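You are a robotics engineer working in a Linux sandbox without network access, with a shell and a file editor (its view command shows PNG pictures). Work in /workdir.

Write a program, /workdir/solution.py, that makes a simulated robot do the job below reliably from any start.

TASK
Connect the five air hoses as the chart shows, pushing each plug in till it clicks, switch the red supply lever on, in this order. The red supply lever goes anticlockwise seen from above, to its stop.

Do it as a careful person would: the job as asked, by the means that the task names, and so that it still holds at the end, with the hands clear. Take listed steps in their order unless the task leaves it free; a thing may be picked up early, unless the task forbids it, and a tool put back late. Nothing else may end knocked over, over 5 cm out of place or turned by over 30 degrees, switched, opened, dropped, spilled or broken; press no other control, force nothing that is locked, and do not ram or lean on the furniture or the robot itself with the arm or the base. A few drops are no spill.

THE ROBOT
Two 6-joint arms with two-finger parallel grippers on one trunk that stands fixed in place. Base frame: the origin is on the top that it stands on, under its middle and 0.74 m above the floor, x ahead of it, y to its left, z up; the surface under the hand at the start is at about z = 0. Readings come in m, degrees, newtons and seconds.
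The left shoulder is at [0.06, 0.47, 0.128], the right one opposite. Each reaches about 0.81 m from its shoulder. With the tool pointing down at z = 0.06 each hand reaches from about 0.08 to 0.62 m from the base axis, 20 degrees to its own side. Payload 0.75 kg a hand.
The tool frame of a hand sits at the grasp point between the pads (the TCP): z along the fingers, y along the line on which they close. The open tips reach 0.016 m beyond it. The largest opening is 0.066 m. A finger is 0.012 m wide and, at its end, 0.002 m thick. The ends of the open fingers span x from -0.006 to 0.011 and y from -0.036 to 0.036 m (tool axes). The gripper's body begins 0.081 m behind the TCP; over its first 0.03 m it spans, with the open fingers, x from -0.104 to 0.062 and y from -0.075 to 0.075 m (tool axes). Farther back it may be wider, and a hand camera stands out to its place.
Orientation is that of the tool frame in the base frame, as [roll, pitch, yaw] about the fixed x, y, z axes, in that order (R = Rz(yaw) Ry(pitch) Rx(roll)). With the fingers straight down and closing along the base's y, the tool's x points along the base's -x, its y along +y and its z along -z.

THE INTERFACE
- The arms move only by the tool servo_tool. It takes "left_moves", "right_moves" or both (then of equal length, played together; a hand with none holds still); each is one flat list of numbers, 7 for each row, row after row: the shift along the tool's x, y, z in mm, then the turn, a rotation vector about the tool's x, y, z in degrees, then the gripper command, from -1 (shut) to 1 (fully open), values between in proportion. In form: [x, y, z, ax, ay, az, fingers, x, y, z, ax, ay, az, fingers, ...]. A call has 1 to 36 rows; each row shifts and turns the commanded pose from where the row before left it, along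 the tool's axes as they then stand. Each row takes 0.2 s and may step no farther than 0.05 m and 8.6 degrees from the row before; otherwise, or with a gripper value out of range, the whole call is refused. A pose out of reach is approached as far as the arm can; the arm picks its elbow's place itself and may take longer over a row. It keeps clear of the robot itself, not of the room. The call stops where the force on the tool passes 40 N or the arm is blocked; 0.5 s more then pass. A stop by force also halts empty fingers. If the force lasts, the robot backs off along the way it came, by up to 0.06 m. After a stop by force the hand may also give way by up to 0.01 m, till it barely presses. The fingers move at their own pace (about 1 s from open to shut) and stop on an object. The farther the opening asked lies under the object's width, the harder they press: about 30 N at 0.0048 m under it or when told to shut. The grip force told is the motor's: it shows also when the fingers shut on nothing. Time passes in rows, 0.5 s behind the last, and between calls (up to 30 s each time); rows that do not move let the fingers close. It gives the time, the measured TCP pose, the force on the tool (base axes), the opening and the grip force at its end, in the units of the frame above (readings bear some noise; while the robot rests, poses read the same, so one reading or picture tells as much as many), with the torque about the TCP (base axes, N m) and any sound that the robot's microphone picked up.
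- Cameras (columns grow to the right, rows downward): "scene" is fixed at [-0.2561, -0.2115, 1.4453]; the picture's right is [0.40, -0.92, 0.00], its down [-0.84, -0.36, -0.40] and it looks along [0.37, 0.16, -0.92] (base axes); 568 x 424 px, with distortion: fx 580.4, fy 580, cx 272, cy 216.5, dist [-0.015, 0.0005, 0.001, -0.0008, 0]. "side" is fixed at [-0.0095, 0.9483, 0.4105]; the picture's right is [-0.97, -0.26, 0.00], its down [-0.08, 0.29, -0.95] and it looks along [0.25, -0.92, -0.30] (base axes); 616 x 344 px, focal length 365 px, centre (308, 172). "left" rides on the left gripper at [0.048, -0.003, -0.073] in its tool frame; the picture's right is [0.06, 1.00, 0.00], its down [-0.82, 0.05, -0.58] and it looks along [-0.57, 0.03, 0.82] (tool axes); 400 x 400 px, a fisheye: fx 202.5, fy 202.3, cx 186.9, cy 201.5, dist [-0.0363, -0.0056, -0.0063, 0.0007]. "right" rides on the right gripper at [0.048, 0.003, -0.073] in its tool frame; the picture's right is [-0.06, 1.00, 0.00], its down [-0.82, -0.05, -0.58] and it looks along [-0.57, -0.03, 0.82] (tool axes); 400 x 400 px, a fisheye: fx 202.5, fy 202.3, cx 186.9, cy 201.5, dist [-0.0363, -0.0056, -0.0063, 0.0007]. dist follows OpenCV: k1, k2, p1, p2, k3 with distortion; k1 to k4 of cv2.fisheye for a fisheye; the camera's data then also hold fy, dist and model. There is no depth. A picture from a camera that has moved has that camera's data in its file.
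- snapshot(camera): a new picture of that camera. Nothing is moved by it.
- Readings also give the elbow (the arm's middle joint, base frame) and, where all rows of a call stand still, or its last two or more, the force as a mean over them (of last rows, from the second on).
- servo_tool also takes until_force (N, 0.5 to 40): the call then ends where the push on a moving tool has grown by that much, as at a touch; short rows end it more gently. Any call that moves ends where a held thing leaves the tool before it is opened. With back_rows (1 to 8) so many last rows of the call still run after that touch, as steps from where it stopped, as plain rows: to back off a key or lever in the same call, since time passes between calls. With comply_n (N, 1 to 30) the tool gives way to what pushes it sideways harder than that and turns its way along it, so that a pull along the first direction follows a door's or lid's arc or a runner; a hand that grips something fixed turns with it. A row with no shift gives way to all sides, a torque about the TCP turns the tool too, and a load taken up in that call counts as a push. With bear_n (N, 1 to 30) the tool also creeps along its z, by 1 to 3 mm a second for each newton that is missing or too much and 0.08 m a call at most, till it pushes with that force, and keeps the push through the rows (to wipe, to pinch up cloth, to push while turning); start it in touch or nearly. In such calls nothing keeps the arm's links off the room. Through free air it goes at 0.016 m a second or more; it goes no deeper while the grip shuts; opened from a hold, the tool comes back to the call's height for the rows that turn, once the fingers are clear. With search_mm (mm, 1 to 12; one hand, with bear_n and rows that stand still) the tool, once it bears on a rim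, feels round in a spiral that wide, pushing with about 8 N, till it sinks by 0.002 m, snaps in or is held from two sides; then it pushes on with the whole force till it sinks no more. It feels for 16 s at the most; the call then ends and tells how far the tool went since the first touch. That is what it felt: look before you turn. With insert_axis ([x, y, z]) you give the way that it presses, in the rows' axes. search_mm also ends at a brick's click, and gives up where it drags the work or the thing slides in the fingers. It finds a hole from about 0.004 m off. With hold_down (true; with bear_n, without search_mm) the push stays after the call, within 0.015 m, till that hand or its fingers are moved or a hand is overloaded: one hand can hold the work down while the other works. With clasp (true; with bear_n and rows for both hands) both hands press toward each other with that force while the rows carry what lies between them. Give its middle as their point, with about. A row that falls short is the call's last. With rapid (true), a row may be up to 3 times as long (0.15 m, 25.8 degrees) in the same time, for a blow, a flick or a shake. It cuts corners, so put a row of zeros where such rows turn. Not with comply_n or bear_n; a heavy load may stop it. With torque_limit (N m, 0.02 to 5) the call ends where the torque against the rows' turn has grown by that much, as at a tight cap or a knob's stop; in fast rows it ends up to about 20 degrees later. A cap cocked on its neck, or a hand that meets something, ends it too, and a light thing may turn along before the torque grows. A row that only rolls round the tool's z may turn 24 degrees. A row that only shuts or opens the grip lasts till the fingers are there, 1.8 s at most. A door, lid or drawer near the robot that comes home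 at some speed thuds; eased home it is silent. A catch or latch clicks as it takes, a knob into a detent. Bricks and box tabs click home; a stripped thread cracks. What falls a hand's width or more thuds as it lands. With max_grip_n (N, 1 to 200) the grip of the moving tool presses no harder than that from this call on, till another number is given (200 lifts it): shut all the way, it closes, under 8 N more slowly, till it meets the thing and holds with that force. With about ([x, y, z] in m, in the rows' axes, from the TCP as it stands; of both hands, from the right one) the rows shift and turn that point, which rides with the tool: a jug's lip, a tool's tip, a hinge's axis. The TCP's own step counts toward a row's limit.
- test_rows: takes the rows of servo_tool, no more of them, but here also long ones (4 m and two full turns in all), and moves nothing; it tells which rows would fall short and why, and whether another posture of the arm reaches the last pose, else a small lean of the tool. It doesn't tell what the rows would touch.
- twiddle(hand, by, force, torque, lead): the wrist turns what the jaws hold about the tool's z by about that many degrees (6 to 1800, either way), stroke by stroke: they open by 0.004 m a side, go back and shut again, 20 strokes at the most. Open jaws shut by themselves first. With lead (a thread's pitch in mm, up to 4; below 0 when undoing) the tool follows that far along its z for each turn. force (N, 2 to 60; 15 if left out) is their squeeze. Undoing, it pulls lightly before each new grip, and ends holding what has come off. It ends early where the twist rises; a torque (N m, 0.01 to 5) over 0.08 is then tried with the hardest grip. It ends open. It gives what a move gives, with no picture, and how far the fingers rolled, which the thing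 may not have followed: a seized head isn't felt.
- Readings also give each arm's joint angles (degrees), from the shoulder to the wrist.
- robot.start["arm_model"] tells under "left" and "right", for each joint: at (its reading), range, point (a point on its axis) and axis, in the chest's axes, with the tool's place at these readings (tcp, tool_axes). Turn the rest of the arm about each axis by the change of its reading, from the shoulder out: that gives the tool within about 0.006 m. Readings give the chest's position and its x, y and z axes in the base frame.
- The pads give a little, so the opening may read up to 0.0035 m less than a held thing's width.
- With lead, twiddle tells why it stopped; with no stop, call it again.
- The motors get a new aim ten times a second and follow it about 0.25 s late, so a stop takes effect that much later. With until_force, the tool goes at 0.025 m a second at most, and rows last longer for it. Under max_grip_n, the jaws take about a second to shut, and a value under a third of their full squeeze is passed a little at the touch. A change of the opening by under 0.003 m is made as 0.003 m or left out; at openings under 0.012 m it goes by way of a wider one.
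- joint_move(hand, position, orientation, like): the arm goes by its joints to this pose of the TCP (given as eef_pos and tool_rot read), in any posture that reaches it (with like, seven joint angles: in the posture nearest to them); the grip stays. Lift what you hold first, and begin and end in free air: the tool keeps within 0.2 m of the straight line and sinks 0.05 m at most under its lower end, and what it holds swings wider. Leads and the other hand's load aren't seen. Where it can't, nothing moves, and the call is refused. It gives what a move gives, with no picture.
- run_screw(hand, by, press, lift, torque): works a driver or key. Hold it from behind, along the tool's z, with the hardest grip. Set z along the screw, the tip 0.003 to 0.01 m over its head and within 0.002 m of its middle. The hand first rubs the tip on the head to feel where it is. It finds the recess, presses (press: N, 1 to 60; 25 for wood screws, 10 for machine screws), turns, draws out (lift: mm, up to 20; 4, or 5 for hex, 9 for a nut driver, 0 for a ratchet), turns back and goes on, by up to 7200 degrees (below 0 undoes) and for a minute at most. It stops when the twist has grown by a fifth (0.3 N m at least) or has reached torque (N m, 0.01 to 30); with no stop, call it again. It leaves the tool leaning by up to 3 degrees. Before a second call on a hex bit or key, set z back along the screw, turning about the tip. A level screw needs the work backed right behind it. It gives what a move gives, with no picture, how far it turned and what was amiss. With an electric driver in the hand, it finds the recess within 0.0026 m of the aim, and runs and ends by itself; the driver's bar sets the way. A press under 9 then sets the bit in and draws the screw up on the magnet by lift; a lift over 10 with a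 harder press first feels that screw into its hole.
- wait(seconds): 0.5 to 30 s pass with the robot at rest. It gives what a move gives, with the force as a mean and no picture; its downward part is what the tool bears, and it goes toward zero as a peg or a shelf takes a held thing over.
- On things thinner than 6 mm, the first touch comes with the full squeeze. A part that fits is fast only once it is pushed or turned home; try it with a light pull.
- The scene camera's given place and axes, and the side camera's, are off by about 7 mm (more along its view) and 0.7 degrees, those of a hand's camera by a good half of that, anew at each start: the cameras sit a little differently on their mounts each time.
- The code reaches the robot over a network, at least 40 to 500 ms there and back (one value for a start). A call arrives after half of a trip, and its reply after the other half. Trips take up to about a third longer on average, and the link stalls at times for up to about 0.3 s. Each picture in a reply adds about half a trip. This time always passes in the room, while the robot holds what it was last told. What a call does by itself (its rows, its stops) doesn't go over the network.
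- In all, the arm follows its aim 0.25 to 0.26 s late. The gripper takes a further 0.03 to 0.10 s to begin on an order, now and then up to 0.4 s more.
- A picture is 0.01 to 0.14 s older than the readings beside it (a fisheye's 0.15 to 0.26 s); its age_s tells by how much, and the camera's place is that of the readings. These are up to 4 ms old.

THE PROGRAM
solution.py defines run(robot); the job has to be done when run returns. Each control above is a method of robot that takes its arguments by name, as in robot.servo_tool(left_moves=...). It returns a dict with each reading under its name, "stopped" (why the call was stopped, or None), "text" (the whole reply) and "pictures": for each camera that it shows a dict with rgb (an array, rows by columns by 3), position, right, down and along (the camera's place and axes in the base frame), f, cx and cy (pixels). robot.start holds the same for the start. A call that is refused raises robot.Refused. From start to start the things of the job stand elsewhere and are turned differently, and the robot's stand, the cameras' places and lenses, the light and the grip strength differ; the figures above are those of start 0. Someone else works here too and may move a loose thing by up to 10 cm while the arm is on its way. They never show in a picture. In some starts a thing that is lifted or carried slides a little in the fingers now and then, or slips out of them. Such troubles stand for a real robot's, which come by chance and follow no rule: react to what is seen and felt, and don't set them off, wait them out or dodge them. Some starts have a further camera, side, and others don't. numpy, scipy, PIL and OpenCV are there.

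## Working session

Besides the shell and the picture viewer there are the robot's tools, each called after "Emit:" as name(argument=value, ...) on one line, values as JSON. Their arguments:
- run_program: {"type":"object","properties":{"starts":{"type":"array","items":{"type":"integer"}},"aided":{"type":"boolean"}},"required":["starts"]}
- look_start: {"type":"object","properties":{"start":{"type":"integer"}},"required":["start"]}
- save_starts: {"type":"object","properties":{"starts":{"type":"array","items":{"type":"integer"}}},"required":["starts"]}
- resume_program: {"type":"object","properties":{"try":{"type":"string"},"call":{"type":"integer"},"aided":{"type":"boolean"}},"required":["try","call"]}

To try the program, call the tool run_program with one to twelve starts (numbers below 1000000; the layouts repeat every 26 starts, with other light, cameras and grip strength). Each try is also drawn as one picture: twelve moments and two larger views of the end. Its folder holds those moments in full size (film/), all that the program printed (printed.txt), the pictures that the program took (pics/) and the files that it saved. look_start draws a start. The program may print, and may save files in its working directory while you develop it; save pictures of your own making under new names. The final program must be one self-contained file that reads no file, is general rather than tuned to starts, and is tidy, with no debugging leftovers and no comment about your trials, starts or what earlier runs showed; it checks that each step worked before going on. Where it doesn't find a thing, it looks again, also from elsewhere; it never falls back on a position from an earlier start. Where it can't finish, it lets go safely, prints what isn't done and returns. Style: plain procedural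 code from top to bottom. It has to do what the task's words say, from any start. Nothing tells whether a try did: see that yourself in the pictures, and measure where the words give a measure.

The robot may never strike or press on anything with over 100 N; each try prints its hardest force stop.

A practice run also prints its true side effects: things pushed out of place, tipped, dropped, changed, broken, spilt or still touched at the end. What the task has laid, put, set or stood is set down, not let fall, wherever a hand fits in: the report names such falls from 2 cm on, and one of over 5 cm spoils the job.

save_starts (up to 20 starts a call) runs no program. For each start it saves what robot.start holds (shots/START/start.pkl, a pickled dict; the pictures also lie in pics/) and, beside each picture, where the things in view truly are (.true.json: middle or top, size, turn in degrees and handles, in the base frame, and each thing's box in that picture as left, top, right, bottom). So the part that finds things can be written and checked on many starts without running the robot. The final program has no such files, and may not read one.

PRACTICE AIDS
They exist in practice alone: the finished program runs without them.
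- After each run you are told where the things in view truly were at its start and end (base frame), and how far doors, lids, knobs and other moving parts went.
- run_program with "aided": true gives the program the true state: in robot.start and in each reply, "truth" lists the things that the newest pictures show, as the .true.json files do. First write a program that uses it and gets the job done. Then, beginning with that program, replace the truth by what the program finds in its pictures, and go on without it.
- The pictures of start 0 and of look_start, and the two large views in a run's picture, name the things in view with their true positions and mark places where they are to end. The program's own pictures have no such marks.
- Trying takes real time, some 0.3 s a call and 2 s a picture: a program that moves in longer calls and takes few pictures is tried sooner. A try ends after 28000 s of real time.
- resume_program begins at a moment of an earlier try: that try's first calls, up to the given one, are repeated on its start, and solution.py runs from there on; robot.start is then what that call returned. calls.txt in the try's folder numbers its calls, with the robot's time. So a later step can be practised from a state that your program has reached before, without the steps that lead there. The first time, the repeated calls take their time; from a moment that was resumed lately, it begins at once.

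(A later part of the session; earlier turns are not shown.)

```bash
cd /workdir; cat src/40_plan.py
```

```text
# ---------------------------------------------------------------- planning a grasp

HAND_BODY = np.array([[x, y, z] for x in (-0.104, -0.05, 0.0, 0.062) for y in (-0.075, -0.03, 0.03, 0.075)
                      for z in (-0.081, -0.14)] + [[x, y, -0.064] for x in (0.03, 0.07) for y in (-0.022, 0.022)])


def seated_box(port):
    """Round a seated plug and the stiff first stretch of its hose."""
    low = np.array([PORT_X + COLLAR_END - BODY_HALF - 0.012, PORT_Y[port] - BODY_RADIUS, PORT_Z - BODY_RADIUS])
    return low, np.array([PORT_X, PORT_Y[port] + BODY_RADIUS, PORT_Z + BODY_RADIUS])


def room_for_hand(job, place, angles, opening):
    """How near the hand comes to the rail, the plugs seated in it, the wall and the robot's feet."""
    points = np.vstack([finger_points(opening, -1), finger_points(opening, 1), HAND_BODY])
    points = place + points @ tool_axes(angles).T
    boxes = np.array(list(RAIL_BOXES) + [seated_box(port) for port in job.seated])
    local = to_rail(job.rail, points)[:, None]
    beyond = np.maximum(boxes[:, 0] - local, local - boxes[:, 1])
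    rail = (np.linalg.norm(np.maximum(beyond, 0), axis=2) + np.minimum(beyond.max(2), 0)).min()
    feet = min(np.maximum(np.linalg.norm(points[:, :2] - middle, axis=1) - radius, points[:, 2] - top).min()
               for middle, radius, top in robot_posts(job))
    return min(rail, feet - 0.008, points[:, 1].min() - WALL_Y)


def grip_place(place, angles):
    """Where the tool stands when it holds a plug lying there, the lower fingertip just off the bench."""
    axes = tool_axes(angles)
    height = TIP_GAP - (FINGER_ENDS @ axes[2]).min()
    along = (LYING_Z - height - axes[2, 0] * GRIP_X) / axes[2, 2]
    return np.r_[place[:2], LYING_Z] - axes @ [GRIP_X, 0, along]


def seating_lean(job, arm, port, pitch, spare=0.02):
    """The least lean with which this arm reaches the port holding a plug at this pitch, or None."""
    place = port_place(job.rail, port) - 0.013 * heading(job.rail[2]) + 0.009 * UP
    for lean in (0, 5, 10, 15):
        angles = (job.rail[2], -lean * arm.side, pitch)
        if reach_left(arm, place, angles) > spare:
            return angles[1]
    return None


def clutter_cost(plug, opening, skew):
    """How much of other things the fingers would land on or sweep in."""
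    local = NEAR_PLUG @ attitude(skew)
    x, y = np.abs(local[..., 0]), np.abs(local[..., 1])
    swept = (x < 0.011) & (y < opening / 2 + 0.004)
    brushed = (x < 0.014) & (y < opening / 2 + 0.009) & (plug.clutter > 2)
    return plug.clutter[swept | brushed].sum() / 40


def hose_end(job, colour, port):
    """1 for the port of a hose's left end, -1 for that of its right one."""
    return 1 if port == min(job.wiring[colour]) else -1


def bent_yaw(job, yaw, end):
    """A plug's heading, counted so that turning it to the rail's bends the hose into a plain U."""
    return job.rail[2] + 110 * end + wrapped(yaw - job.rail[2] - 110 * end)


def grasps(job, arm, plug, port=None):
    """This arm's best way to take the plug for each way round the wrist can turn, cheapest first.

    With a port, only the one that can seat the plug there.
    """
    if np.linalg.norm((plug.place - arm.shoulder)[:2]) > 0.67:
        return []
    if port is None:
        yaws, leans = wrapped(plug.yaw) + np.array([0, -180, 180, -360, 360]), (0, -12, 12, -24, 24)
        pitches = {pitch: 0 for pitch in (10, 0, -15, 20)}
    else:
        yaws, leans = [bent_yaw(job, plug.yaw, hose_end(job, plug.colour, port))], (0, -12, 12)
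        pitches = {pitch: seating_lean(job, arm, port, pitch) for pitch in (10, 0, 20)}
    ways = []
    for skew, opening in product((0, -10, 10, -20, 20), (0.038, 0.031, 0.026)):
        if opening > 0.024 + 0.0006 * abs(skew):
            fingers = (skew / 15) ** 2 + (0.038 - opening) ** 2 / 0.00015 + clutter_cost(plug, opening, skew)
            ways += [(fingers + abs(pitch - 10) / 25 + abs(later) / 15 + (lean / 12) ** 2, skew, lean, pitch, opening)
                     for lean in leans for pitch, later in pitches.items() if later is not None]
    found = []
    for yaw in yaws:
        best, reaches = Record(cost=np.inf), {}
        for cost, skew, lean, pitch, opening in sorted(ways) if abs(yaw - bearing(plug.place - arm.shoulder)) < 200 else []:
            if cost > best.cost:
                break
            angles = (yaw + skew, lean, pitch)
            if angles not in reaches:
                place = grip_place(plug.place, angles)
                reaches[angles] = place, min(reach_left(arm, place + up * UP, angles) for up in (0, 0.05))
            place, reach = reaches[angles]
            room = room_for_hand(job, place, angles, opening) if reach > 0.004 else 0
            cost += max(0.008 - room, 0) * 200 + max(0.02 - reach, 0) * 40 + trouble(job, plug, angles)
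            if room > 0.002 and cost < best.cost:
                best = Record(cost=cost, arm=arm, plug=plug, angles=np.array(angles), place=place, opening=opening,
                              skew=skew, reversed=abs(wrapped(yaw - plug.yaw)) > 90)
        found += [best] if best.cost < np.inf else []
    return sorted(found, key=lambda grasp: grasp.cost)


def trouble(job, plug, angles):
    """What speaks against a grasp because ones like it have failed."""
    return sum(1.0 + 2.5 * np.exp(-(np.linalg.norm(angles - tried) / 12) ** 2) for colour, place, tried in job.failures
               if colour == plug.colour and np.linalg.norm(place - plug.place) < 0.025)


# ---------------------------------------------------------------- foreseeing how the hoses will lie
# Seen from above, a hose is a line of complex numbers x + iy from the middle of one plug to that of the other.

def flat(place):
    return place[0] + 1j * place[1]


def phasor(yaw):
    return np.exp(1j * np.radians(yaw))


def on_rail(job, points):
    return (points - flat(job.rail)) * phasor(-job.rail[2])


def ramp(value, low, high):
    return np.clip((value - low) / (high - low), 0, 1)


def free_ports(job, colour):
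    return [port for port in job.wiring[colour] if port not in job.seated]


def seated_end(job, port):
    colour = next(colour for colour, ports in job.wiring.items() if port in ports)
    return Record(colour=colour, place=port_place(job.rail, port) - BODY_HALF * heading(job.rail[2]), yaw=job.rail[2])


def anchor_of(job, colour):
    """The pose of the hose's one seated plug, or None."""
    return next((seated_end(job, port) for port in job.wiring[colour] if port in job.seated), None)


def other_end(job, plug):
    """The pose of the other plug on this one's hose; a guess where it has not been seen."""
    mates = [other for other in job.plugs if other.colour == plug.colour and other is not plug]
    guess = Record(place=plug.place - LINE_LENGTH * heading(plug.yaw), yaw=plug.yaw + 180)
    return anchor_of(job, plug.colour) or (mates + [guess])[0]


def hose_lines(starts, end):
    """The lines from plugs with these poses to the other end of their hose."""
    t, last = np.linspace(0, 1, LINKS + 1), flat(end.place)
    first, way = np.array([[flat(start.place), phasor(start.yaw)] for start in starts]).T[..., None]
    bulge = LINE_LENGTH + 1.1 * np.maximum(LINE_LENGTH - np.abs(last - first), 0)
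    return first + (last - first) * t * t * (3 - 2 * t) + bulge * t * (t - 1) * ((1 - t) * way + t * phasor(end.yaw))


def end_yaw(lines):
    """The heading of the plug at the start of each line."""
    return np.angle(lines[..., 0] - lines[..., 1], deg=True)


def dragged(job, lines, places, turns):
    """The lines after their first plugs have been carried to these places and turned by so much on the way.

    Each link follows the one before it as far as the hose bends. Also gives the tracks of the trailing plugs.
    """
    lines = lines * np.ones((len(places), 1))
    start, end, yaw, tracks = on_rail(job, lines[:, 0]), on_rail(job, places), end_yaw(lines), []
    for t in np.linspace(0, 1, 17)[1:]:
        x = (start + (end - start) * t).real
        x += ramp(min(t, 1 - t), 0, 0.3) * (np.abs((end - start).imag) > 0.06) * np.minimum(LANE_X + 0.03 - x, 0)
        before, way = lines + 0.7 * np.gradient(lines, axis=1), -phasor(yaw + turns * ramp(t, 0, 0.85))
        lines[:, 0] = flat(job.rail) + (x + 1j * (start + (end - start) * ramp(t, 0, 0.7)).imag) * phasor(job.rail[2])
        for link, limit in enumerate(np.linspace(9, 55, LINKS)):
            bend = np.angle((before[:, link + 1] - lines[:, link]) / way, deg=True)
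            way = way * phasor(0.28 * bend + 0.72 * np.clip(bend, -limit, limit))
            lines[:, link + 1] = lines[:, link] + way * LINE_LENGTH / LINKS
        tracks.append(lines[:, -1].copy())
    return lines, np.transpose(tracks)


def plugged(job, colour, lines, port):
    """The lines after their first plugs have gone into this port, the trailing plugs' tracks, and the turns made."""
    turns = job.rail[2] - bent_yaw(job, end_yaw(lines), hose_end(job, colour, port))
    return *dragged(job, lines, np.full(len(lines), flat(seated_end(job, port).place)), turns), turns


def loop_line(job, colour):
    left, right = (seated_end(job, port) for port in sorted(job.wiring[colour]))
    return hose_lines([left], right)[0]


def inside_loop(job, colour, points):
    """How far the points lie within the loop that this hose makes once it is connected; negative outside."""
    line = loop_line(job, colour)
    return ((np.asarray(points)[..., None] - line[:-1]) * phasor(-np.angle(np.diff(line), deg=True))).imag.min(-1)


def near_loops(job, points, margin):
    """From 0 for points that far outside all connected hoses' loops to 1 for those in one or on its edge."""
    inside = [inside_loop(job, colour, points) for colour in COLOURS if not free_ports(job, colour)]
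    return ramp(np.max(inside, 0), -margin, -margin / 2) if inside else np.zeros(np.shape(points))


def gap_between(paths, line):
    """How near each of these paths comes to a line."""
    points = np.interp(np.linspace(0, LINKS, 3 * LINKS + 1), range(LINKS + 1), line)
    return np.abs(paths[..., None] - points).min((-1, -2))


def note_lines(job):
    job.lines = {plug.colour: hose_lines([plug], other_end(job, plug))[0] for plug in job.plugs}


# ---------------------------------------------------------------- choosing what to do next
# Costs are counted so that picking a plug up once more than needed costs EXTRA_MOVE.

def awkwardness(job, colour, lines, port):
    """What it costs before the first plug of each line can go into the port."""
    places, excess = lines[:, 0], np.inf
    yaws = bent_yaw(job, end_yaw(lines), hose_end(job, colour, port))
    for arm in job.servers[port]:
        offset = places - flat(arm.shoulder)
        excess = np.minimum(excess, np.maximum(np.abs(np.abs(offset) - 0.38) - 0.16, 0) / 0.07
                            + np.maximum(np.abs(yaws - np.angle(offset, deg=True)) - 150, 0) / 40)
    cornered = (ramp(np.abs(places), 0.12, 0.06) + ramp(on_rail(job, places).real - PORT_X, -0.075, -0.025)
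                + near_loops(job, places, 0.03) / 2)
    return EXTRA_MOVE * (np.minimum(excess + cornered, 1) + 0.15 * excess + cornered)


def at_rail_foot(job, port, points, far):
    """Whether the points are so near this port that a plug seated there would be in the way of the hand."""
    offset = on_rail(job, points)
    return (offset.real > PORT_X - far) & (np.abs(offset.imag - PORT_Y[port]) < far - 0.03)


def aftermath(job, colour, lines, port):
    """What is left to do for a loose hose after the first plug of each line has gone into the port.

    Also gives the trailing plugs' tracks.
    """
    after, tracks, turns = plugged(job, colour, lines, port)
    last, end = next(other for other in job.wiring[colour] if other != port), hose_end(job, colour, port)
    return (1.5 * awkwardness(job, colour, after[:, ::-1], last) + 5 * at_rail_foot(job, port, after[:, -1], 0.13)
            + np.maximum(np.abs(end * turns + 80) - 90, 0) / 12), tracks


def prospects(job, colour, lines):
    """What it costs beyond the plain moves to connect a hose that lies along each line, its first plug loose."""
    ports = free_ports(job, colour)
    if len(ports) == 1:
        return 1.5 * awkwardness(job, colour, lines, ports[0])
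    return np.min([awkwardness(job, colour, way, port) + aftermath(job, colour, way, port)[0]
                   for way in (lines, lines[:, ::-1]) for port in ports], 0)


def covering_cost(job, colour, other, lines):
    """What speaks against connecting one hose while another lies loose along each of these lines."""
    (left, right), inside = sorted(job.wiring[colour]), inside_loop(job, colour, lines)
    hose = 12 * ramp(inside.max(1), -0.03, 0.0)
    plugs = 6 * ramp(inside[:, [0, -1]], -0.055, -0.025).sum(1)
    at_foot = 4 * np.any([at_rail_foot(job, port, lines[:, [0, -1]], 0.1) for port in (left, right)], (0, 2))
    stiff = PORT_Y[left] - PORT_Y[right] > 0.7 * HOSE_LENGTH
    return hose + plugs + at_foot + 8 * (stiff and any(left < port < right for port in free_ports(job, other)))


def hindrances(job):
    """For each ordered pair of loose hoses, what speaks against connecting the first before the second."""
    riders = {(plug.colour, colour) for plug in job.plugs for point in plug.hose for colour in point.under}
    return {(colour, other): covering_cost(job, colour, other, job.lines[other][None])[0] + 4 * ((colour, other) in riders)
            for colour, other in permutations(job.lines, 2)}


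def hindrance_of(table, colour):
    return sum(cost for (first, _), cost in table.items() if first == colour)


def sweeping_cost(job, colour, tracks):
    """What speaks against a trailing plug's tracks: it catches on the hoses that it is drawn across."""
    moving = np.abs(tracks - tracks[:, :1]) > 0.02
    loose = sum(ramp(gap_between(np.where(moving, tracks, np.inf), line), 0.025, 0.012)
                for other, line in job.lines.items() if other != colour)
    return 3 * loose + 4 * (moving * near_loops(job, tracks, 0.02)).max(1)


def leaving_cost(job, plug, lines, focus):
    """What it costs to go on after the plug has been moved so that its hose is left along each of these lines.

    Either this hose is connected next, or another one whose way has been cleared.
    """
    colour, places, table = plug.colour, lines[:, 0], hindrances(job)
    left, before = (prospects(job, colour, state) for state in (lines, job.lines[colour][None]))
    going_on = left + (hindrance_of(table, colour) if not focus or colour in focus else np.inf)
    cost = (8 * litter_at(job, places) + 6 * near_loops(job, places, 0.04) + 6 * ramp(np.abs(lines).min(1), 0.08, 0.04)
            + 2 * np.abs(places - flat(plug.place)))
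    for other, line in job.lines.items():
        if other != colour:
            across = ramp(gap_between(lines, line), 0.03, 0.015)
            change = covering_cost(job, other, colour, lines) + 4 * across - table[other, colour]
            cleared = 3 + 0.5 * (hindrance_of(table, other) + change) + np.maximum(left - before, 0)
            going_on = np.where((change < -2) & (not focus or other in focus), np.minimum(going_on, cleared), going_on)
            cost += (2 * across + 0.2 * np.maximum(change, change / 4)
                     + 4 * ramp(np.abs(places[:, None] - line[[0, -1]]), 0.06, 0.025).sum(1))
    allowed = (places.real > 0.02) & (on_rail(job, places).real < PORT_X - 0.07) & (np.abs(places - flat(plug.place)) > 0.02)
    return np.where(allowed, cost + going_on, np.inf)


def resting_places(job, plug, focus):
    """Where the plug could be laid down with its hose at ease, and what each place costs: cheapest first."""
    anchor, far_end, spots = anchor_of(job, plug.colour), other_end(job, plug), []
    if anchor is None:
        for x, y, bend in product(np.arange(0.05, job.rail[0] + PORT_X - 0.1, 0.03), np.arange(-0.39, 0.43, 0.04), (0, -35, 35)):
            place = np.array([x, y, LYING_Z])
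            spots.append(Record(place=place, yaw=plug.yaw + wrapped(bearing(place - far_end.place) + bend - plug.yaw),
                                cost=abs(bend) / 70 + 30 * max(HOSE_LENGTH - np.linalg.norm(place - far_end.place), 0)))
        lines, tracks = dragged(job, hose_lines([plug], far_end), np.array([flat(spot.place) for spot in spots]),
                                np.array([spot.yaw - plug.yaw for spot in spots]))
        costs = (leaving_cost(job, plug, lines, focus) + sweeping_cost(job, plug.colour, tracks)
                 + 4 * near_loops(job, lines, 0.02).max(1))
    else:
        end = hose_end(job, plug.colour, free_ports(job, plug.colour)[0])
        for arc, chord, bend in product(range(-45, 166, 15), (1.0, 0.85), (0, -25, 25)):
            way = chord * (HOSE_LENGTH + 0.01) * np.sinc(arc / 360) * heading(job.rail[2] + end * (180 - arc / 2))
            place = anchor.place + COLLAR_END * heading(anchor.yaw) + way
            spots.append(Record(place=np.r_[place[:2], LYING_Z], yaw=job.rail[2] + end * (180 - arc) + bend,
                                cost=abs(bend) / 50 + 3 * (1 - chord) + max(arc - 90, 0) / 60))
        costs = leaving_cost(job, plug, hose_lines(spots, anchor), focus)
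    for spot, cost in zip(spots, costs):
        spot.cost += cost
    return sorted((spot for spot in spots if spot.cost < np.inf), key=lambda spot: spot.cost)


def laying_angles(job, grasp, spot):
    """The tool's angles when it lays the plug on the spot, or None where the arm cannot do that."""
    yaw, ports = grasp.plug.yaw, free_ports(job, grasp.plug.colour)
    if len(ports) == 1:
        yaw = bent_yaw(job, yaw, hose_end(job, grasp.plug.colour, ports[0]))
    angles = grasp.angles + [spot.yaw - yaw, 0, 0]
    return angles if fits_at(job, grasp.arm, grip_place(spot.place, angles), angles) else None


def fits_at(job, arm, place, angles):
    """Whether the hand can stand there and rise from there."""
    return (min(reach_left(arm, place + up * UP, angles) for up in (0, 0.05)) > 0.004
            and room_for_hand(job, place, angles, 0.03) > 0.012)


def pinned_length(job, plug):
    """How far behind the plug a connected hose lies over its hose, within a hand's width; else zero."""
    return max([point.length for point in plug.hose for colour in point.under
                if point.length < 0.065 and not free_ports(job, colour)] + [0])


def lifting_cost(job, plug):
    """What speaks against lifting the plug: other hoses that would come up with it."""
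    snagged = sum(colour == plug.colour and np.linalg.norm(place - plug.place) < 0.04 for colour, place in job.snags)
    return 8.0 * (snagged + bool(pinned_length(job, plug))) + 2.0 * any(point.under for point in plug.hose[:6])


def lever_arm(job, arm, port):
    """How far the port's axis passes from the arm's first joint, which bears most of the push."""
    return abs((port_place(job.rail, port) - arm.shoulder) @ heading(job.rail[2] + 90))


def seatings(job, plug, focus):
    """Moves that take the plug to a port."""
    ports, line = free_ports(job, plug.colour), hose_lines([plug], other_end(job, plug))
    for port in ports if not focus or plug.colour in focus else []:
        cost = hindrance_of(hindrances(job), plug.colour)
        if len(ports) == 2:
            left, tracks = aftermath(job, plug.colour, line, port)
            cost += (left + sweeping_cost(job, plug.colour, tracks))[0]
        for arm in job.servers[port]:
            weakness = 30 * max(lever_arm(job, arm, port) - 0.45, 0) + job.misses.count((arm.hand, port))
            for grasp in grasps(job, arm, plug, port):
                yield Record(kind='seat', grasp=grasp, port=port, cost=cost + weakness)


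def shiftings(job, plug, focus):
    """Moves that lay the plug where it can be taken better, or out of the way of another hose."""
    spots = resting_places(job, plug, focus)
    for arm in job.arms.values():
        near = [spot for spot in spots if np.linalg.norm((spot.place - arm.shoulder)[:2]) < 0.6][:80]
        for grasp in grasps(job, arm, plug) if near else []:
            spot = next((spot for spot in near if laying_angles(job, grasp, spot) is not None), None)
            if spot:
                yield Record(kind='shift', grasp=grasp, spot=spot, cost=EXTRA_MOVE - 1.5 + spot.cost)


def tuggings(job, plug, focus):
    """Moves that draw the plug out into the open by its hose."""
    anchor, pinned = anchor_of(job, plug.colour), pinned_length(job, plug)
    for pinch in [point for point in plug.hose[1::2] if pinned + 0.025 < point.length < 0.21]:
        pulls, trailing = [], pinch.length - COLLAR_END
        for way, far in product(range(-100, 101, 20), (0.07, 0.11, 0.15)):
            end = pinch.place + far * heading(job.rail[2] + 180 + way)
            back = plug.place - end
            if np.linalg.norm(back) > trailing + 0.04 and (
                    anchor is None or np.linalg.norm(end - anchor.place) < HOSE_LENGTH - pinch.length - 0.035):
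                pulls.append(Record(place=end + trailing * unit(back), yaw=bearing(back), by=end - pinch.place,
                                    cost=abs(way) / 100))
        costs = leaving_cost(job, plug, hose_lines(pulls, other_end(job, plug)), focus) if pulls else np.inf
        if np.isinf(costs).all():
            continue
        costs += [pull.cost + 10 * pinch.length + 8 * near_loops(job, flat(pinch.place), 0.04) for pull in pulls]
        pinch.clutter = clutter_round(pinch.cam, pinch)
        for grasp in [grasp for arm in job.arms.values() for grasp in grasps(job, arm, pinch)[:2]]:
            for i in np.argsort(costs)[:np.isfinite(costs).sum()]:
                if all(fits_at(job, grasp.arm, grasp.place + share * pulls[i].by, grasp.angles) for share in (1, 0.6)):
                    yield Record(kind='tug', grasp=grasp, pull=pulls[i].by, cost=EXTRA_MOVE + 2 + costs[i])
                    break


def moves_for(job, plug, focus):
    """What can be done with this plug: records with a kind, a grasp and a cost, which counts what is left to do.

    While hoses of the focus colours are being finished, other plugs are only moved out of their way.
    """
    lifting, shifting, moves = lifting_cost(job, plug), 1.5 * job.shifts.count(plug.colour), []
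    kinds = [] if plug.hidden else [(seatings, lifting), (shiftings, lifting + shifting)]
    for kind, extra in kinds + [(tuggings, 2 + shifting)]:
        for move in kind(job, plug, focus):
            move.plug, move.cost = plug, move.cost + move.grasp.cost + 3 * plug.doubt + extra
            moves.append(move)
    return moves
```

```bash
cd /workdir; cat src/60_lever.py src/70_main.py; cat build.py; cat devhelp.py; cat summ.py
```

```text
# ---------------------------------------------------------------- the lever

LEVER_ANGLES = (0, 0, 25)


def lever_angle(job, cam):
    """How far the lever stands anticlockwise from OFF, or None where it is not seen."""
    red = colour_maps(cam['image'], 3)['red']
    handle = plane_grid([0, 0, LEVER_Z + 0.003], [1, 0, 0], [0, 1, 0], (0.018, LEVER_LENGTH - 0.002), (-0.004, 0.0045), 0.001)
    angles = np.arange(-15, 106)
    cover = np.array([sample(cam, red, from_rail(job.rail, handle @ attitude(angle - 90).T)).mean() for angle in angles])
    return angles[cover > 0.85 * cover.max()].mean() if cover.max() > 0.5 else None


def look_at_lever(job, arm):
    arm.opening = FULL_OPENING
    for back, aside in ((0.0, 0.0), (0.02, 0.02), (0.02, -0.03)):
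        angles = (job.rail[2], 0, 0)
        travel(job, arm, within_reach(arm, from_rail(job.rail, [-0.03 - back, aside - 0.012, CRUISE_Z]), angles), angles)
        angle = lever_angle(job, snapshot(job, arm))
        if angle is not None:
            return angle
    raise Unfinished('the supply lever was not found')


def switch_on(job):
    """Push the lever round with the shut fingers until it is felt and seen to stand at its stop."""
    arm = job.arms['left']
    angles = np.array([job.rail[2], 0, 0]) + LEVER_ANGLES

    def behind(angle, gap, height=0.0):
        """The fingertips beside the handle as it stands at this angle."""
        tip = from_rail(job.rail, attitude(angle - 90) @ [0.033, -0.011 - gap, LEVER_Z + 0.001 + height])
        return tip - tool_axes(angles) @ [0.0025, 0, 0.010]

    park(job, other_arm(job, arm))
    angle = look_at_lever(job, arm)
    for _ in range(3):
        arm.opening = 0.0
        travel(job, arm, behind(angle, 0.010, 0.04), angles)
        move(job, arm, (behind(angle, 0.010, 0.02), angles, 0.008), rest=2)
        lead = np.clip(behind(angle, 0.010, 0.02) - tool_pose(arm)[0], -0.008, 0.008) * UP
        move(job, arm, (behind(angle, 0.010) + lead, angles, 0.008), rest=2)
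        print('   lever', angle, mm(tool_pose(arm)[0] - behind(angle, 0.010)))  #dev
        strokes = [(now, 0.003) for now in np.arange(angle, 90, 15)] + [(90, past) for past in np.arange(0.005, 0.031, 0.005)]
        for now, past in strokes:
            before = tool_pose(arm)[0]
            through = move(job, arm, (behind(now, -past) + lead, angles, 0.004), rest=1)
            lead += np.clip(behind(now, -past) - tool_pose(arm)[0], -0.002, 0.002) * UP
            print('   ', now, past, mm(tool_pose(arm)[0] - before), arm.force, job.reply.get('heard'))  #dev
            if not through or past > 0.018 and (tool_pose(arm)[0] - before) @ heading(job.rail[2] + 90) < 0.0008:
                break
        move(job, arm, (behind(90, 0.008) + lead, angles, 0.008), (behind(90, 0.008, 0.05), angles, 0.015))
        angle = look_at_lever(job, arm)
        print('   lever now', angle)  #dev
        if angle > 86:
            return
    raise Unfinished('the supply lever is not at its stop')


# ---------------------------------------------------------------- the job

def connect_hoses(job):
    job.servers = [[arm for arm in job.arms.values() if seating_lean(job, arm, port, 10) is not None]
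                   for port in range(len(PORT_Y))]
    last, idle, firm = job.arms['right'], 0, []
    for _ in range(45):
        look_round(job, last)
        move = next_move(job)
        if move:
            make_move(job, move)
            last, idle = move.grasp.arm, 0
        else:
            idle += 1
        if job.popped or idle == 2 or len(job.seated) == len(PORT_Y):
            firm, job.popped = [port for port in sorted(job.seated) if secure(job, port)], False
        if len(job.seated) == len(PORT_Y) or idle == 3:
            break
        if job.reply['time'] > (job.t0 + 500 if hasattr(job, "t0") else 2000): break  #dev
    checked = firm if len(job.seated) == len(PORT_Y) else job.seated
    missing = ['%s hose to %s' % (colour, PORT_NAMES[port]) for colour in COLOURS for port in job.wiring[colour]
               if port not in checked]
    if missing:
        raise Unfinished('not connected: ' + ', '.join(missing) + '; the supply lever is left off')


def run(robot):
    job = Record(robot=robot, arms={hand: make_arm(robot.start, hand) for hand in HANDS}, heard='', popped=False, rail=None,
                 wiring=None, views=[], marks=[], seated={}, plugs=[], phantoms=[], failures=[], misses=[], shifts=[], snags=[])
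    take_readings(job, robot.start)
    try:
        get_bearings(job)
        survey(job)
        connect_hoses(job)
        switch_on(job)
        print('All five hoses are connected and the supply is on.')
    except Unfinished as reason:
        print('Not done:', reason)
    for arm in job.arms.values():
        park(job, arm)
import sys,glob
mode=sys.argv[1]
t=''.join(open(f).read() for f in sorted(glob.glob('/workdir/src/*.py')))
open('/workdir/core.py','w').write(t+'\n\n'+open('/workdir/devhelp.py').read())
for extra in sys.argv[2:]: t+='\n\n'+open(extra).read()
if mode=='dev': t+='\n\n'+open('/workdir/devhelp.py').read()+open('/workdir/dev.py').read()
else: t=''.join(l for l in t.splitlines(True) if not l.rstrip().endswith('#dev'))
open('/workdir/solution.py','w').write(t)
compile(t,'solution.py','exec')
def check_truth(job,held):
    T=job.robot.truth
    if not T: return ''
    lever=[t for t in T if 'lever' in t['name']]
    if lever: job.pivot=np.array(lever[0]['pivot'])
    place,axes=tool_pose(held.arm); d=axes@held_axes(held.numbers)[:,0]; est=place+axes@held.numbers[:3]+0.0083*d
    c=[t for t in T if t['name']==held.colour+' hose plug']
    if not c or not hasattr(job,'pivot'): return ''
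    t=min(c,key=lambda t:np.linalg.norm(t['centre']-est))
    return 'TRUTH err %s pitch err %.1f'%(((to_rail(job.rail,est)-(t['centre']-job.pivot*[1,1,0]))*1000).round(1),np.degrees(np.arcsin(d[2]))-(t['tilt']-90))
def mm(v): return (np.asarray(v)*1000).round(1)
# compact story of a run: one line for each move
import sys,re
for f in sys.argv[1:]:
    print('==',f); L=open(f'/workdir/runs/{f}/dev.txt').read().splitlines(); cur=''; pics=[]; last=''; pre=''; presses=[]
    def flush_press():
        global cur,presses
        if presses and max(p[0] for p in presses)>0:
            m=max(presses,key=lambda p:p[0]); cur+=' P(%d%s,%.0f%s)'%(m[0],'r'*any(p[3] for p in presses),max(p[1] for p in presses),'!' if presses[-1][2] else '')
        presses=[]
    for l in L:
        s=l.strip()
        if s.startswith('press'):
            g=re.match(r'press \S+ (\d+) \[\s*(\S+)',s); presses.append((int(g[1]),float(g[2]),'SNAP' in s,'ROCK' in s)); continue
        if s.startswith('[pic'): last=s.split()[1]; continue
        if not s.startswith('STOPPED'): flush_press()
        if re.match(r'\d+ (left|right)',s):
            print(cur); s=re.sub(r'array|grasp |cost |\(|\)|\[|\]|,','',s); s=re.sub(r'\s+',' ',s); s=re.sub(r'\b0\.','.',s); s=re.sub(r'(\d)\. ',r'\1 ',s); s=re.sub(r' \.0(38|31|26) ',' ',s)
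            s=re.sub(r'(\.\d\d)\d',r'\1',s)
            cur=pre+'#'+last+' '+s.split(' ',1)[1].replace('left','L').replace('right','R').replace('SUPPLY ','').replace('CYLINDER ','C').replace('START ','S').replace('MAIN ','M'); pre=''
        elif s.startswith('look'): pre+='' if s.split()[1]=='3' else 'k'+s.split()[1]+' '
        elif s.startswith('closer'): pre+='(gone %s #%s) '%(s.split()[1],last) if s.endswith('None') else ''
        elif s.startswith('down'):
            g=re.search(r'gap (\S+).*?(width (\S+))? ?lifted (\S+)',s); cur+=(' w%s/%s'%(g[3],g[4]) if g and not 16.5<float(g[4])<17.5 else '') if g else ' '+s[:40]
        elif s.startswith('held'):
            g=re.search(r'\] \[\s*(\S+)\s+(\S+)',s); cur+=' h%s(%s)'%(last,'%.0f'%float(g[2]) if 'True' in s else 'UNSEEN')
        elif s.startswith('STOPPED'): cur+=' <%s>'%('b' if 'block' in s else 'short' if 'short' in s else 'F'+''.join(re.findall(r'(\d+) N',s)[:1]) if 'force' in s else 'left')
        elif s.startswith('NOT'): cur+=' FAIL'
        elif s.startswith('not seen'): cur+=' notseen#%s %s'%(last,s[9:])
        elif s.startswith('again'): cur+=' again'+s[5:]
        elif s.startswith('pinch'): cur+=' pinch'+s.split()[1]
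        elif s.startswith('inspect'):
            w=s.split(); cur+=' i%s=%s'%(w[1],w[2]) + ('#'+last if w[2]=='None' or float(w[2])>2 else '') if w[2]=='None' or float(w[2])>1.2 else '.'
        elif 'come out' in s: cur+=' OUT'
        elif s.startswith(('Not done','All five','Traceback','lever now','Look','The lever')): cur+=' | '+s[:50]
    print(cur)
```

```bash
cd /workdir; cat dev.py; cat rp.py | head -60; cat t55.py; ls runs | tail -40; df -h /workdir | tail -1; cat src/30_calib.py
```

```text
# ---- development wrapper (not part of the final program)
import pickle as _pickle, time as _time, traceback as _traceback, contextlib as _ctx, io as _io
class _Log:
    def __init__(s, robot):
        s.r = robot; s.start = robot.start; s.Refused = robot.Refused; s.log = [('start', {}, robot.start)]; s.truth = robot.start.get('truth')
    def __getattr__(s, name):
        f = getattr(s.r, name)
        def call(**k):
            out = f(**k); s.log.append((name, k, out))
            if out.get('truth'): s.truth = out['truth']
            if name == 'snapshot': print('   [pic %d %s]' % (len(s.log) - 1, k['camera']))
            return out
        return call
_main = run
def run(robot):
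    r = _Log(robot); t = _time.process_time(); w = _time.time(); out = _io.StringIO()
    np.set_printoptions(suppress=True, linewidth=200, legacy='1.25')
    with _ctx.redirect_stdout(out):
        try:
            _main(r)
        except Exception:
            print(_traceback.format_exc())
    _pickle.dump(r.log, open('log.pkl', 'wb'))
    text = out.getvalue(); open('dev.txt', 'w').write(text)
    print('seated %d notseated %d stops %d |' % (text.count('has clicked'), text.count('NOT SEATED'), text.count('STOPPED')), text.strip().splitlines()[-1][:150],
          '| cpu %.0f wall %.0f rss %d' % (_time.process_time() - t, _time.time() - w, __import__('resource').getrusage(0).ru_maxrss / 1024))
# replay a run with its own solution.py, with hooks
import sys, io, contextlib, importlib.util
from util import *; from replay import *
def module(folder):
    spec=importlib.util.spec_from_file_location('sol',f'/workdir/runs/{folder}/solution.py'); m=importlib.util.module_from_spec(spec); spec.loader.exec_module(m); return m
def go(m,r):
    with contextlib.redirect_stdout(io.StringIO()):
        try: m._main(r)
        except End as e: print(e,file=sys.stderr)
def stops(folder):
    L=pickle.load(open(f'/workdir/runs/{folder}/log.pkl','rb'))
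    for i,(n,k,o) in enumerate(L):
        if o.get('stopped') or o.get('heard'):
            h='left' if 'left_moves' in k else 'right'
            print(i,h,o['time'],o[h+'_eef_pos'],o[h+'_tool_rot'],o.get('heard'),str(o['stopped'])[:110])
# hidden plugs: replay a run with its own code up to the Nth look, then try the new tracing on those pictures
from rp import *
import core,copy
from util import *
f=sys.argv[1]; Ns=[int(x) for x in sys.argv[2:]]; m=module(f); r=Replay(f); orig=m.next_move; n=[0]; cams=[]; ims=[]
on=m.note_plugs
def np_(job,cam): cams.append(cam); on(job,cam)
m.note_plugs=np_
def hook(job):
    if n[0] in Ns:
        j=copy.copy(job); j.plugs=list(job.plugs); E=sys.stderr
        for p in j.plugs: p.hidden=False
        for c in core.COLOURS:
            a=core.anchor_of(j,c)
            if a and core.free_ports(j,c):
                tr=max((core.trace_hose(cam,a) for cam in cams),key=len); print(c,[len(core.trace_hose(cam,a)) for cam in cams],file=E)
                if tr:
                    im=tr[0].cam['rgb'].copy()
                    for p in tr: cv2.circle(im,tuple(core.project(p.cam,p.place).round().astype(int).tolist()),1,(255,0,255),-1)
                    ims.append(im)
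        core.note_hidden_plugs(j,cams); core.note_lines(j)
        for p in j.plugs:
            if p.hidden:
                mv=sorted(core.moves_for(j,p,[p.colour]),key=lambda x:x.cost)
                print(n[0],p.colour,p.place.round(3),round(p.yaw),[(round(x.cost),x.grasp.arm.hand,x.grasp.place[:2].round(2),x.pull[:2].round(2)) for x in mv[:2]],file=E)
    if n[0]>=max(Ns): save('a',grid(ims,4)); raise End('')
    n[0]+=1; cams.clear()
    return orig(job)
m.next_move=hook; go(m,r)
012_start5
013_start0
014_start12
015_start0
016_start0
016_start1
016_start12
016_start2
016_start3
016_start4
016_start6
016_start7
017_start12
017_start18
017_start19
017_start22
017_start24
018_start0
019_start2
020_start0
020_start10
020_start11
020_start12
020_start13
020_start14
020_start15
020_start16
020_start2
020_start5
020_start8
020_start9
021_start0
021_start12
021_start14
021_start15
021_start17
021_start18
021_start19
021_start8
021_start9
/dev/vda        252G  6.1G   76G   8% /


# ---------------------------------------------------------------- calibration

ERROR_SPREAD = np.r_[np.radians([0.8, 0.7, 0.7, 2.0, 2.0, 2.5]), 0.004, 0.004, 0.006, np.radians([0.5] * 3)]
LENS_KEYS = ('hand', 'q', 'model', 'f', 'fy', 'cx', 'cy', 'dist')


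def calibrate(job):
    """Adjust both arms' errors, the rail's pose and the places of lying plugs to all sightings."""
    arms = [job.arms[hand] for hand in HANDS]
    guess = np.r_[arms[0].errors, arms[1].errors, job.rail, np.ravel([place[:2] for place in job.marks])]
    expected = np.r_[np.zeros(24), guess[24:]]
    spread = np.r_[ERROR_SPREAD, ERROR_SPREAD, 0.03, 0.03, 4.0, np.full(len(guess) - 27, 0.03)]
    ports = [[PORT_X, y, PORT_Z] for y in PORT_Y]
    known = {}

    def misfit(numbers):
        marks = numbers[27:].reshape(-1, 2)
        places = np.vstack([from_rail(numbers[24:27], ports), np.c_[marks, np.full(len(marks), LYING_Z)]])
        parts = []
        for arm, errors in zip(arms, numbers[:24].reshape(2, 12)):
            views = [view for view in job.views if view.cam['hand'] == arm.hand]
            key = (arm.hand, errors.tobytes())
            if key not in known:
                known[key] = [true_camera(arm, view.cam, errors) for view in views]
            for view, cam in zip(views, known[key]):
                parts.append((project(cam, places[view.marks]) - view.pixels) / view.blur)
            if arm.corner_pixels and views:
                on_tool = placed_camera(arm, views[0].cam, np.zeros(3), np.eye(3), errors)
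                parts.append((project(on_tool, FINGER_CORNERS) - arm.corner_pixels) / 0.5)
        pixels = np.concatenate([part.ravel() for part in parts])
        return np.r_[pixels / (1 + (pixels / 2.5) ** 2) ** 0.3, (numbers - expected) / spread]

    numbers = least_squares(misfit, guess, x_scale=spread, max_nfev=25, ftol=1e-4).x
    arms[0].errors, arms[1].errors, job.rail = numbers[:12], numbers[12:24], numbers[24:27]
    job.marks = [np.r_[xy, LYING_Z] for xy in numbers[27:].reshape(-1, 2)]


def add_view(job, cam, marks, pixels, blur):
    """Note where landmarks were seen: the ports come first in their numbering, then job.marks."""
    if len(marks):
        cam = {key: value for key, value in cam.items() if key in LENS_KEYS}
        job.views.append(Record(cam=cam, marks=list(marks), pixels=np.array(pixels), blur=blur))


def sight_ports(job, cam):
    """Note the bores that a picture shows between the fingers."""
    ports, pixels = [], []
    for port in range(len(PORT_Y)):
        place = port_place(job.rail, port)
        if port not in job.seated and abs(unit(place - cam['position']) @ cam['right']) < 0.5:
            for _, pixel, score in find_bores(cam, job.rail, place, 0.016, 0.016)[:1]:
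                if score > 0.68:
                    ports.append(port)
                    pixels.append(pixel)
    add_view(job, cam, ports, pixels, 0.5)
    return len(ports)


def sight_valve_end(job, cam, ports):
    """Tell two neighbouring ports by this: only one of them sits on the blue block."""
    middle = (port_place(job.rail, ports[0]) + port_place(job.rail, ports[1])) / 2
    bores = [bore for bore in find_bores(cam, job.rail, middle, 0.1, 0.035) if bore[2] > 0.68]
    bores.sort(key=lambda bore: -to_rail(job.rail, bore[0])[1])
    blue = colour_maps(cam['image'], 3)['blue']
    beside = np.array([[[0.01, y, z] for y in (-0.014, 0.014) for z in (-0.008, 0.0)]]) @ attitude(job.rail[2]).T
    on_blue = [sample(cam, blue, bore[0] + beside).mean() > 0.4 for bore in bores]
    wanted = [MAIN_VALVE[0][1] < PORT_Y[port] < MAIN_VALVE[1][1] for port in ports]
    for i in range(len(bores) - 1):
        gap = np.linalg.norm(bores[i][0] - bores[i + 1][0]) / (PORT_Y[ports[0]] - PORT_Y[ports[1]])
        if on_blue[i:i + 2] == wanted and 0.7 < gap < 1.4:
            add_view(job, cam, ports, [bores[i][1], bores[i + 1][1]], 0.5)
            return True
    return False


def look_from(job, arm, place, yaw=0.0, pitch=0.0):
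    """Go there over the top of everything with open fingers and take a picture."""
    arm.opening, angles = FULL_OPENING, (yaw, 0, pitch)
    legs = [(place, angles, 0.045)]
    if min(arm.place[2], place[2]) < 0.13 and np.linalg.norm((arm.place - place)[:2]) > 0.16:
        legs = [([*arm.place[:2], max(arm.place[2], 0.15)], arm.angles, 0.045),
                ([*place[:2], max(place[2], 0.15)], angles, 0.045)] + legs
    move(job, arm, *legs, rest=2)
    return snapshot(job, arm)


def lookout(arm):
    """Where a hand waits out of the other's way and sees its half of the bench."""
    return np.array([0.27, 0.28 * arm.side, 0.28])


def get_bearings(job):
    """Find the rail roughly and read the chart, from as many places as it takes."""
    for arm in job.arms.values():
        move(job, arm, ([0.27, 0.31 * arm.side, 0.33], (0, 0, 0), 0.045))
    cams = [dict(job.robot.snapshot(camera='scene')['pictures']['scene'])]
    cams[0]['image'] = balanced(cams[0]['rgb'])
    views = [((0.3, 0.08, 0.28), 25), ((0.33, 0.05, 0.33), 50), ((0.34, 0.0, 0.27), 60), ((0.27, 0.08, 0.25), 35),
             ((0.36, 0.08, 0.36), 45), ((0.33, 0.0, 0.3), 55), ((0.3, 0.05, 0.2), 65)]
    while True:
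        if job.rail is None:
            job.rail = find_main_valve(cams[-1])
        if job.rail is not None:
            job.wiring = next(filter(None, (read_chart(cam, job.rail) for cam in cams)), None)
        if job.wiring or not views:
            break
        arm, (place, pitch) = job.arms['left'], views.pop(0)
        cams.append(look_from(job, arm, within_reach(arm, np.array(place), (0, 0, pitch)), 0, pitch))
    if not job.wiring:
        raise Unfinished('the valve rail was not found' if job.rail is None else 'the chart could not be read')
    print('The chart says:', ', '.join('%s %s to %s' % (colour, PORT_NAMES[first], PORT_NAMES[second])
                                       for colour, (first, second) in job.wiring.items()))


def survey(job):
    """Calibrate each hand along its part of the rail, then on the plugs seen from several sides."""
    pictures = []
    for arm, ends, others in ((job.arms['left'], (3, 4), (0, 2, 5)), (job.arms['right'], (7, 8), (9, 6))):
        def before(y, back, height):
            place = from_rail(job.rail, [PORT_X - back, y, height])
            return within_reach(arm, place, (0, 0, 0))

        middle, cams = (PORT_Y[ends[0]] + PORT_Y[ends[1]]) / 2, []
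        for aside, back in ((0, 0.09), (0.03, 0.11), (-0.03, 0.11), (0, 0.07), (0.06, 0.09), (-0.06, 0.09)):
            cams.append(look_from(job, arm, before(middle + aside, back, 0.085), job.rail[2]))
            if sight_valve_end(job, cams[-1], ends):
                break
        else:
            raise Unfinished('the ports were not found')
        calibrate(job)
        stops = [(PORT_Y[port], 0.06, 0.07, 0) for port in others[::-1]]
        stops += [(PORT_Y[others[0]] - 0.05 * arm.side, 0.14, 0.13, -25), (middle, 0.14, 0.13, 25)]
        for y, back, height, yaw in stops:
            cams.append(look_from(job, arm, before(y, back, height), job.rail[2] + yaw * arm.side))
            if sight_ports(job, cams[-1]):
                calibrate(job)
        for x, y, yaw in ((0.2, 0.06, 100), (0.2, 0.1, -10), (0.26, 0.27, -100)):
            cams.append(look_from(job, arm, np.array([x, y * arm.side, 0.2]), yaw * arm.side))
        cams.append(look_from(job, arm, lookout(arm), 0, LOOKOUT_PITCH))
        learn_fingers(arm, cams)
        calibrate(job)
        pictures += cams
    colours = []
    for cam in pictures:
        cam = true_camera(job.arms[cam['hand']], cam)
        plugs = [plug for plug in find_plugs(job, cam) if plug.plain]
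        marks = []
        for plug in plugs:
            near = [i for i, place in enumerate(job.marks)
                    if colours[i] == plug.colour and np.linalg.norm(place - plug.place) < 0.03]
            if not near:
                colours.append(plug.colour)
                job.marks.append(plug.place)
            marks.append(len(PORT_Y) + (near[0] if near else len(colours) - 1))
        add_view(job, cam, marks, [plug.pixel for plug in plugs], 0.7)
    calibrate(job)
```

```bash
cd /workdir; grep -h "   held" runs/02[01]_start*/dev.txt | awk '{print $2,$4,$6,$8}' | sort -k2 -n | head -30; grep -h "   held" runs/02[01]_start*/dev.txt | wc -l; grep -h "   held" runs/02[01]_start*/dev.txt | awk '{print $4}' | sort -n | awk '{a[NR]=$1} END{for(i=1;i<=10;i++) printf "%s ", a[int(NR*i/10)]}'; echo; grep -h "   held" runs/02[01]_start*/dev.txt | grep -o "pitch err.*" | awk '{print $3}' | sort -n | awk '{a[NR]=$1} END{for(i=1;i<=6;i++) printf "%s ", a[i]; printf "... "; for(i=1;i<=10;i++) printf "%s ", a[int(NR*i/10)]; printf " ... "; for(i=NR-6;i<=NR;i++) printf "%s ", a[i]}'
```

```text
True 0.34 1.00 0.20
True 0.37 1.00 0.80
True 0.38 1.00 0.75
True 0.38 1.00 0.80
True 0.38 1.00 0.90
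True 0.39 0.60 1.00
True 0.39 0.68 0.80
True 0.39 1.00 0.75
True 0.39 1.00 0.80
True 0.39 1.00 0.80
True 0.39 1.00 0.80
True 0.39 1.00 0.80
True 0.39 1.00 0.80
True 0.39 1.00 0.80
True 0.39 1.00 0.85
True 0.39 1.00 1.00
True 0.39 1.00 1.00
True 0.39 1.00 1.00
True 0.40 0.56 0.95
True 0.40 0.56 1.00
True 0.40 1.00 0.60
True 0.40 1.00 0.70
True 0.40 1.00 0.80
True 0.40 1.00 0.80
True 0.40 1.00 0.80
True 0.40 1.00 0.80
True 0.40 1.00 0.80
True 0.40 1.00 0.85
True 0.40 1.00 0.90
True 0.40 1.00 0.90
222
0.40 0.41 0.41 0.42 0.43 0.43 0.44 0.45 0.46 0.48 
-4.2 -3.8 -3.3 -2.6 -2.6 -2.4 ... -1.5 -0.9 -0.4 -0.1 0.4 1.0 1.5 2.0 2.6 18.9  ... 3.5 3.6 4.0 4.1 4.3 4.7 18.9 
```

```bash
cd /workdir; grep -n "   held" runs/02[01]_start*/dev.txt | awk '{ if ($5<0.42) print }' | cut -c1-200 | head -30
```

```text
runs/020_start11/dev.txt:45:   held True score 0.41 body 1.00 hose 0.80 [-0.9  0.3 13. ] [ 0.9 -1.4  0.3] TRUTH err [0.6 1.4 0.1] pitch err 2.2
runs/020_start11/dev.txt:78:   held True score 0.41 body 1.00 hose 0.80 [ 1.1  0.2 11.5] [ 0.8 17.7 -0.5] TRUTH err [1.9 2.3 0.6] pitch err 1.6
runs/020_start11/dev.txt:97:   held True score 0.40 body 1.00 hose 0.90 [ 1.   0.1 11.6] [ 0.2 16.7  0.6] TRUTH err [0.9 1.  0.8] pitch err 1.7
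runs/020_start11/dev.txt:148:   held True score 0.41 body 1.00 hose 0.80 [ 0.6  0.1 11.6] [-0.3  8.2  1.1] TRUTH err [ 1.7  1.3 -0.8] pitch err 1.6
runs/020_start11/dev.txt:266:   held True score 0.41 body 1.00 hose 0.80 [ 0.8  0.1 12.5] [-1.1  6.9  2.6] TRUTH err [ 2.2  1.4 -1.3] pitch err 2.6
runs/020_start11/dev.txt:306:   held True score 0.41 body 1.00 hose 0.95 [ 2.2 -0.   9.8] [ 0.2 11.5  0.7] TRUTH err [ 0.6  1.  -0.3] pitch err -1.4
runs/020_start11/dev.txt:338:   held True score 0.40 body 1.00 hose 0.90 [ 2.1  0.1 10.2] [ 0.2 19.   0.3] TRUTH err [0.3 1.5 0.5] pitch err 0.3
runs/020_start11/dev.txt:356:   held True score 0.41 body 1.00 hose 1.00 [ 1.8  0.  10.8] [ 0.4 15.2 -0.9] TRUTH err [1.4 0.9 0. ] pitch err 2.3
runs/020_start11/dev.txt:374:   held True score 0.40 body 1.00 hose 1.00 [2.2 0.2 9.7] [ 0.7 14.9  1.1] TRUTH err [0.2 0.9 1.1] pitch err 0.5
runs/020_start11/dev.txt:441:   held True score 0.41 body 1.00 hose 0.80 [2.1 0.  9.9] [-0.4 11.6  1.2] TRUTH err [1.2 1.2 0.5] pitch err -1.2
runs/020_start12/dev.txt:105:   held True score 0.41 body 1.00 hose 0.80 [ 0.8  0.2 11.8] [-1.4  7.4  0.5] TRUTH err [ 1.8  1.1 -0.3] pitch err 1.3
runs/020_start12/dev.txt:233:   held True score 0.41 body 1.00 hose 0.80 [4.4 0.2 7.7] [ 0.6 22.1  0.7] TRUTH err [ 0.9  1.1 -0.1] pitch err -1.5
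runs/020_start12/dev.txt:341:   held True score 0.41 body 1.00 hose 1.00 [ 7.1 -0.1 17.9] [-0.3  4.9 28. ] TRUTH err [0.4 1.8 0.3] pitch err 1.3
runs/020_start12/dev.txt:407:   held True score 0.40 body 1.00 hose 0.70 [-0.2 -0.2 11.7] [-1.   9.1 -1.3] TRUTH err [ 2.3  1.8 -1.8] pitch err 1.4
runs/020_start12/dev.txt:531:   held True score 0.41 body 1.00 hose 0.80 [2.6 0.3 7.9] [ 0.8 29.2 -0.3] TRUTH err [ 1.4  1.9 -0.1] pitch err 1.0
runs/020_start13/dev.txt:50:   held True score 0.41 body 1.00 hose 0.80 [ 2.   0.3 11.2] [-0.4  9.   0.6] TRUTH err [ 1.6  0.4 -0.3] pitch err 0.8
runs/020_start13/dev.txt:184:   held True score 0.39 body 1.00 hose 1.00 [ 1.5  0.5 11.4] [ 0.7 17.4  2. ] TRUTH err [ 1.   1.1 -0.5] pitch err 2.0
runs/020_start13/dev.txt:352:   held True score 0.40 body 1.00 hose 0.80 [ 1.2  0.4 11.8] [ 0.1 18.6  2.8] TRUTH err [ 2.6  1.7 -1.3] pitch err 1.9
runs/020_start13/dev.txt:418:   held True score 0.40 body 0.56 hose 1.00 [2.7 0.2 9.9] [ 0.1 11.4  6.5] TRUTH err [ 0.3  1.2 -0. ] pitch err -1.5
runs/020_start13/dev.txt:443:   held True score 0.41 body 0.56 hose 0.90 [2.7 0.2 9.6] [ 0.4 10.7  7.5] TRUTH err [0.9 0.9 0.1] pitch err -1.1
runs/020_start13/dev.txt:475:   held True score 0.40 body 0.56 hose 0.95 [2.6 0.1 9.8] [ 0.2 10.9  7.3] TRUTH err [1.  1.4 0.3] pitch err -0.9
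runs/020_start13/dev.txt:507:   held True score 0.39 body 0.68 hose 0.80 [ 2.4  0.  10.4] [ 1.7 10.2  7.6] TRUTH err [1.1 0.9 0.1] pitch err -0.8
runs/020_start13/dev.txt:539:   held True score 0.39 body 0.60 hose 1.00 [2.7 0.2 9.6] [ 0.3 10.4  7.8] TRUTH err [0.6 0.7 0.3] pitch err -1.3
runs/020_start13/dev.txt:571:   held True score 0.41 body 0.56 hose 1.00 [2.7 0.2 9.6] [0.1 9.5 9.3] TRUTH err [0.3 0.8 0.1] pitch err -1.1
runs/020_start14/dev.txt:119:   held True score 0.41 body 1.00 hose 0.80 [-0.   0.3 12. ] [-1.   7.8  1.7] TRUTH err [ 1.3 -0.  -0.2] pitch err 1.5
runs/020_start16/dev.txt:135:   held True score 0.40 body 1.00 hose 0.80 [ 1.6  0.2 11.2] [0.8 7.1 1.2] TRUTH err [ 1.5  0.4 -0.3] pitch err 2.6
runs/020_start16/dev.txt:210:   held True score 0.41 body 1.00 hose 0.95 [ 1.9  0.2 12.1] [0.3 8.9 0.4] TRUTH err [ 1.4  0.1 -0.3] pitch err 1.1
runs/020_start16/dev.txt:294:   held True score 0.41 body 1.00 hose 0.80 [1.1 0.2 9.7] [ 1.  11.1  0.3] TRUTH err [0.5 0.8 0.7] pitch err -2.0
runs/020_start2/dev.txt:254:   held True score 0.41 body 1.00 hose 1.00 [ 2.8  0.4 10. ] [-0.8 19.4  1. ] TRUTH err [0.2 1.6 0.1] pitch err -0.7
runs/020_start2/dev.txt:286:   held True score 0.41 body 1.00 hose 0.95 [ 0.6  0.1 14.3] [ 0.8 16.7  4.6] TRUTH err [1.8 2.5 0.6] pitch err 3.5
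```

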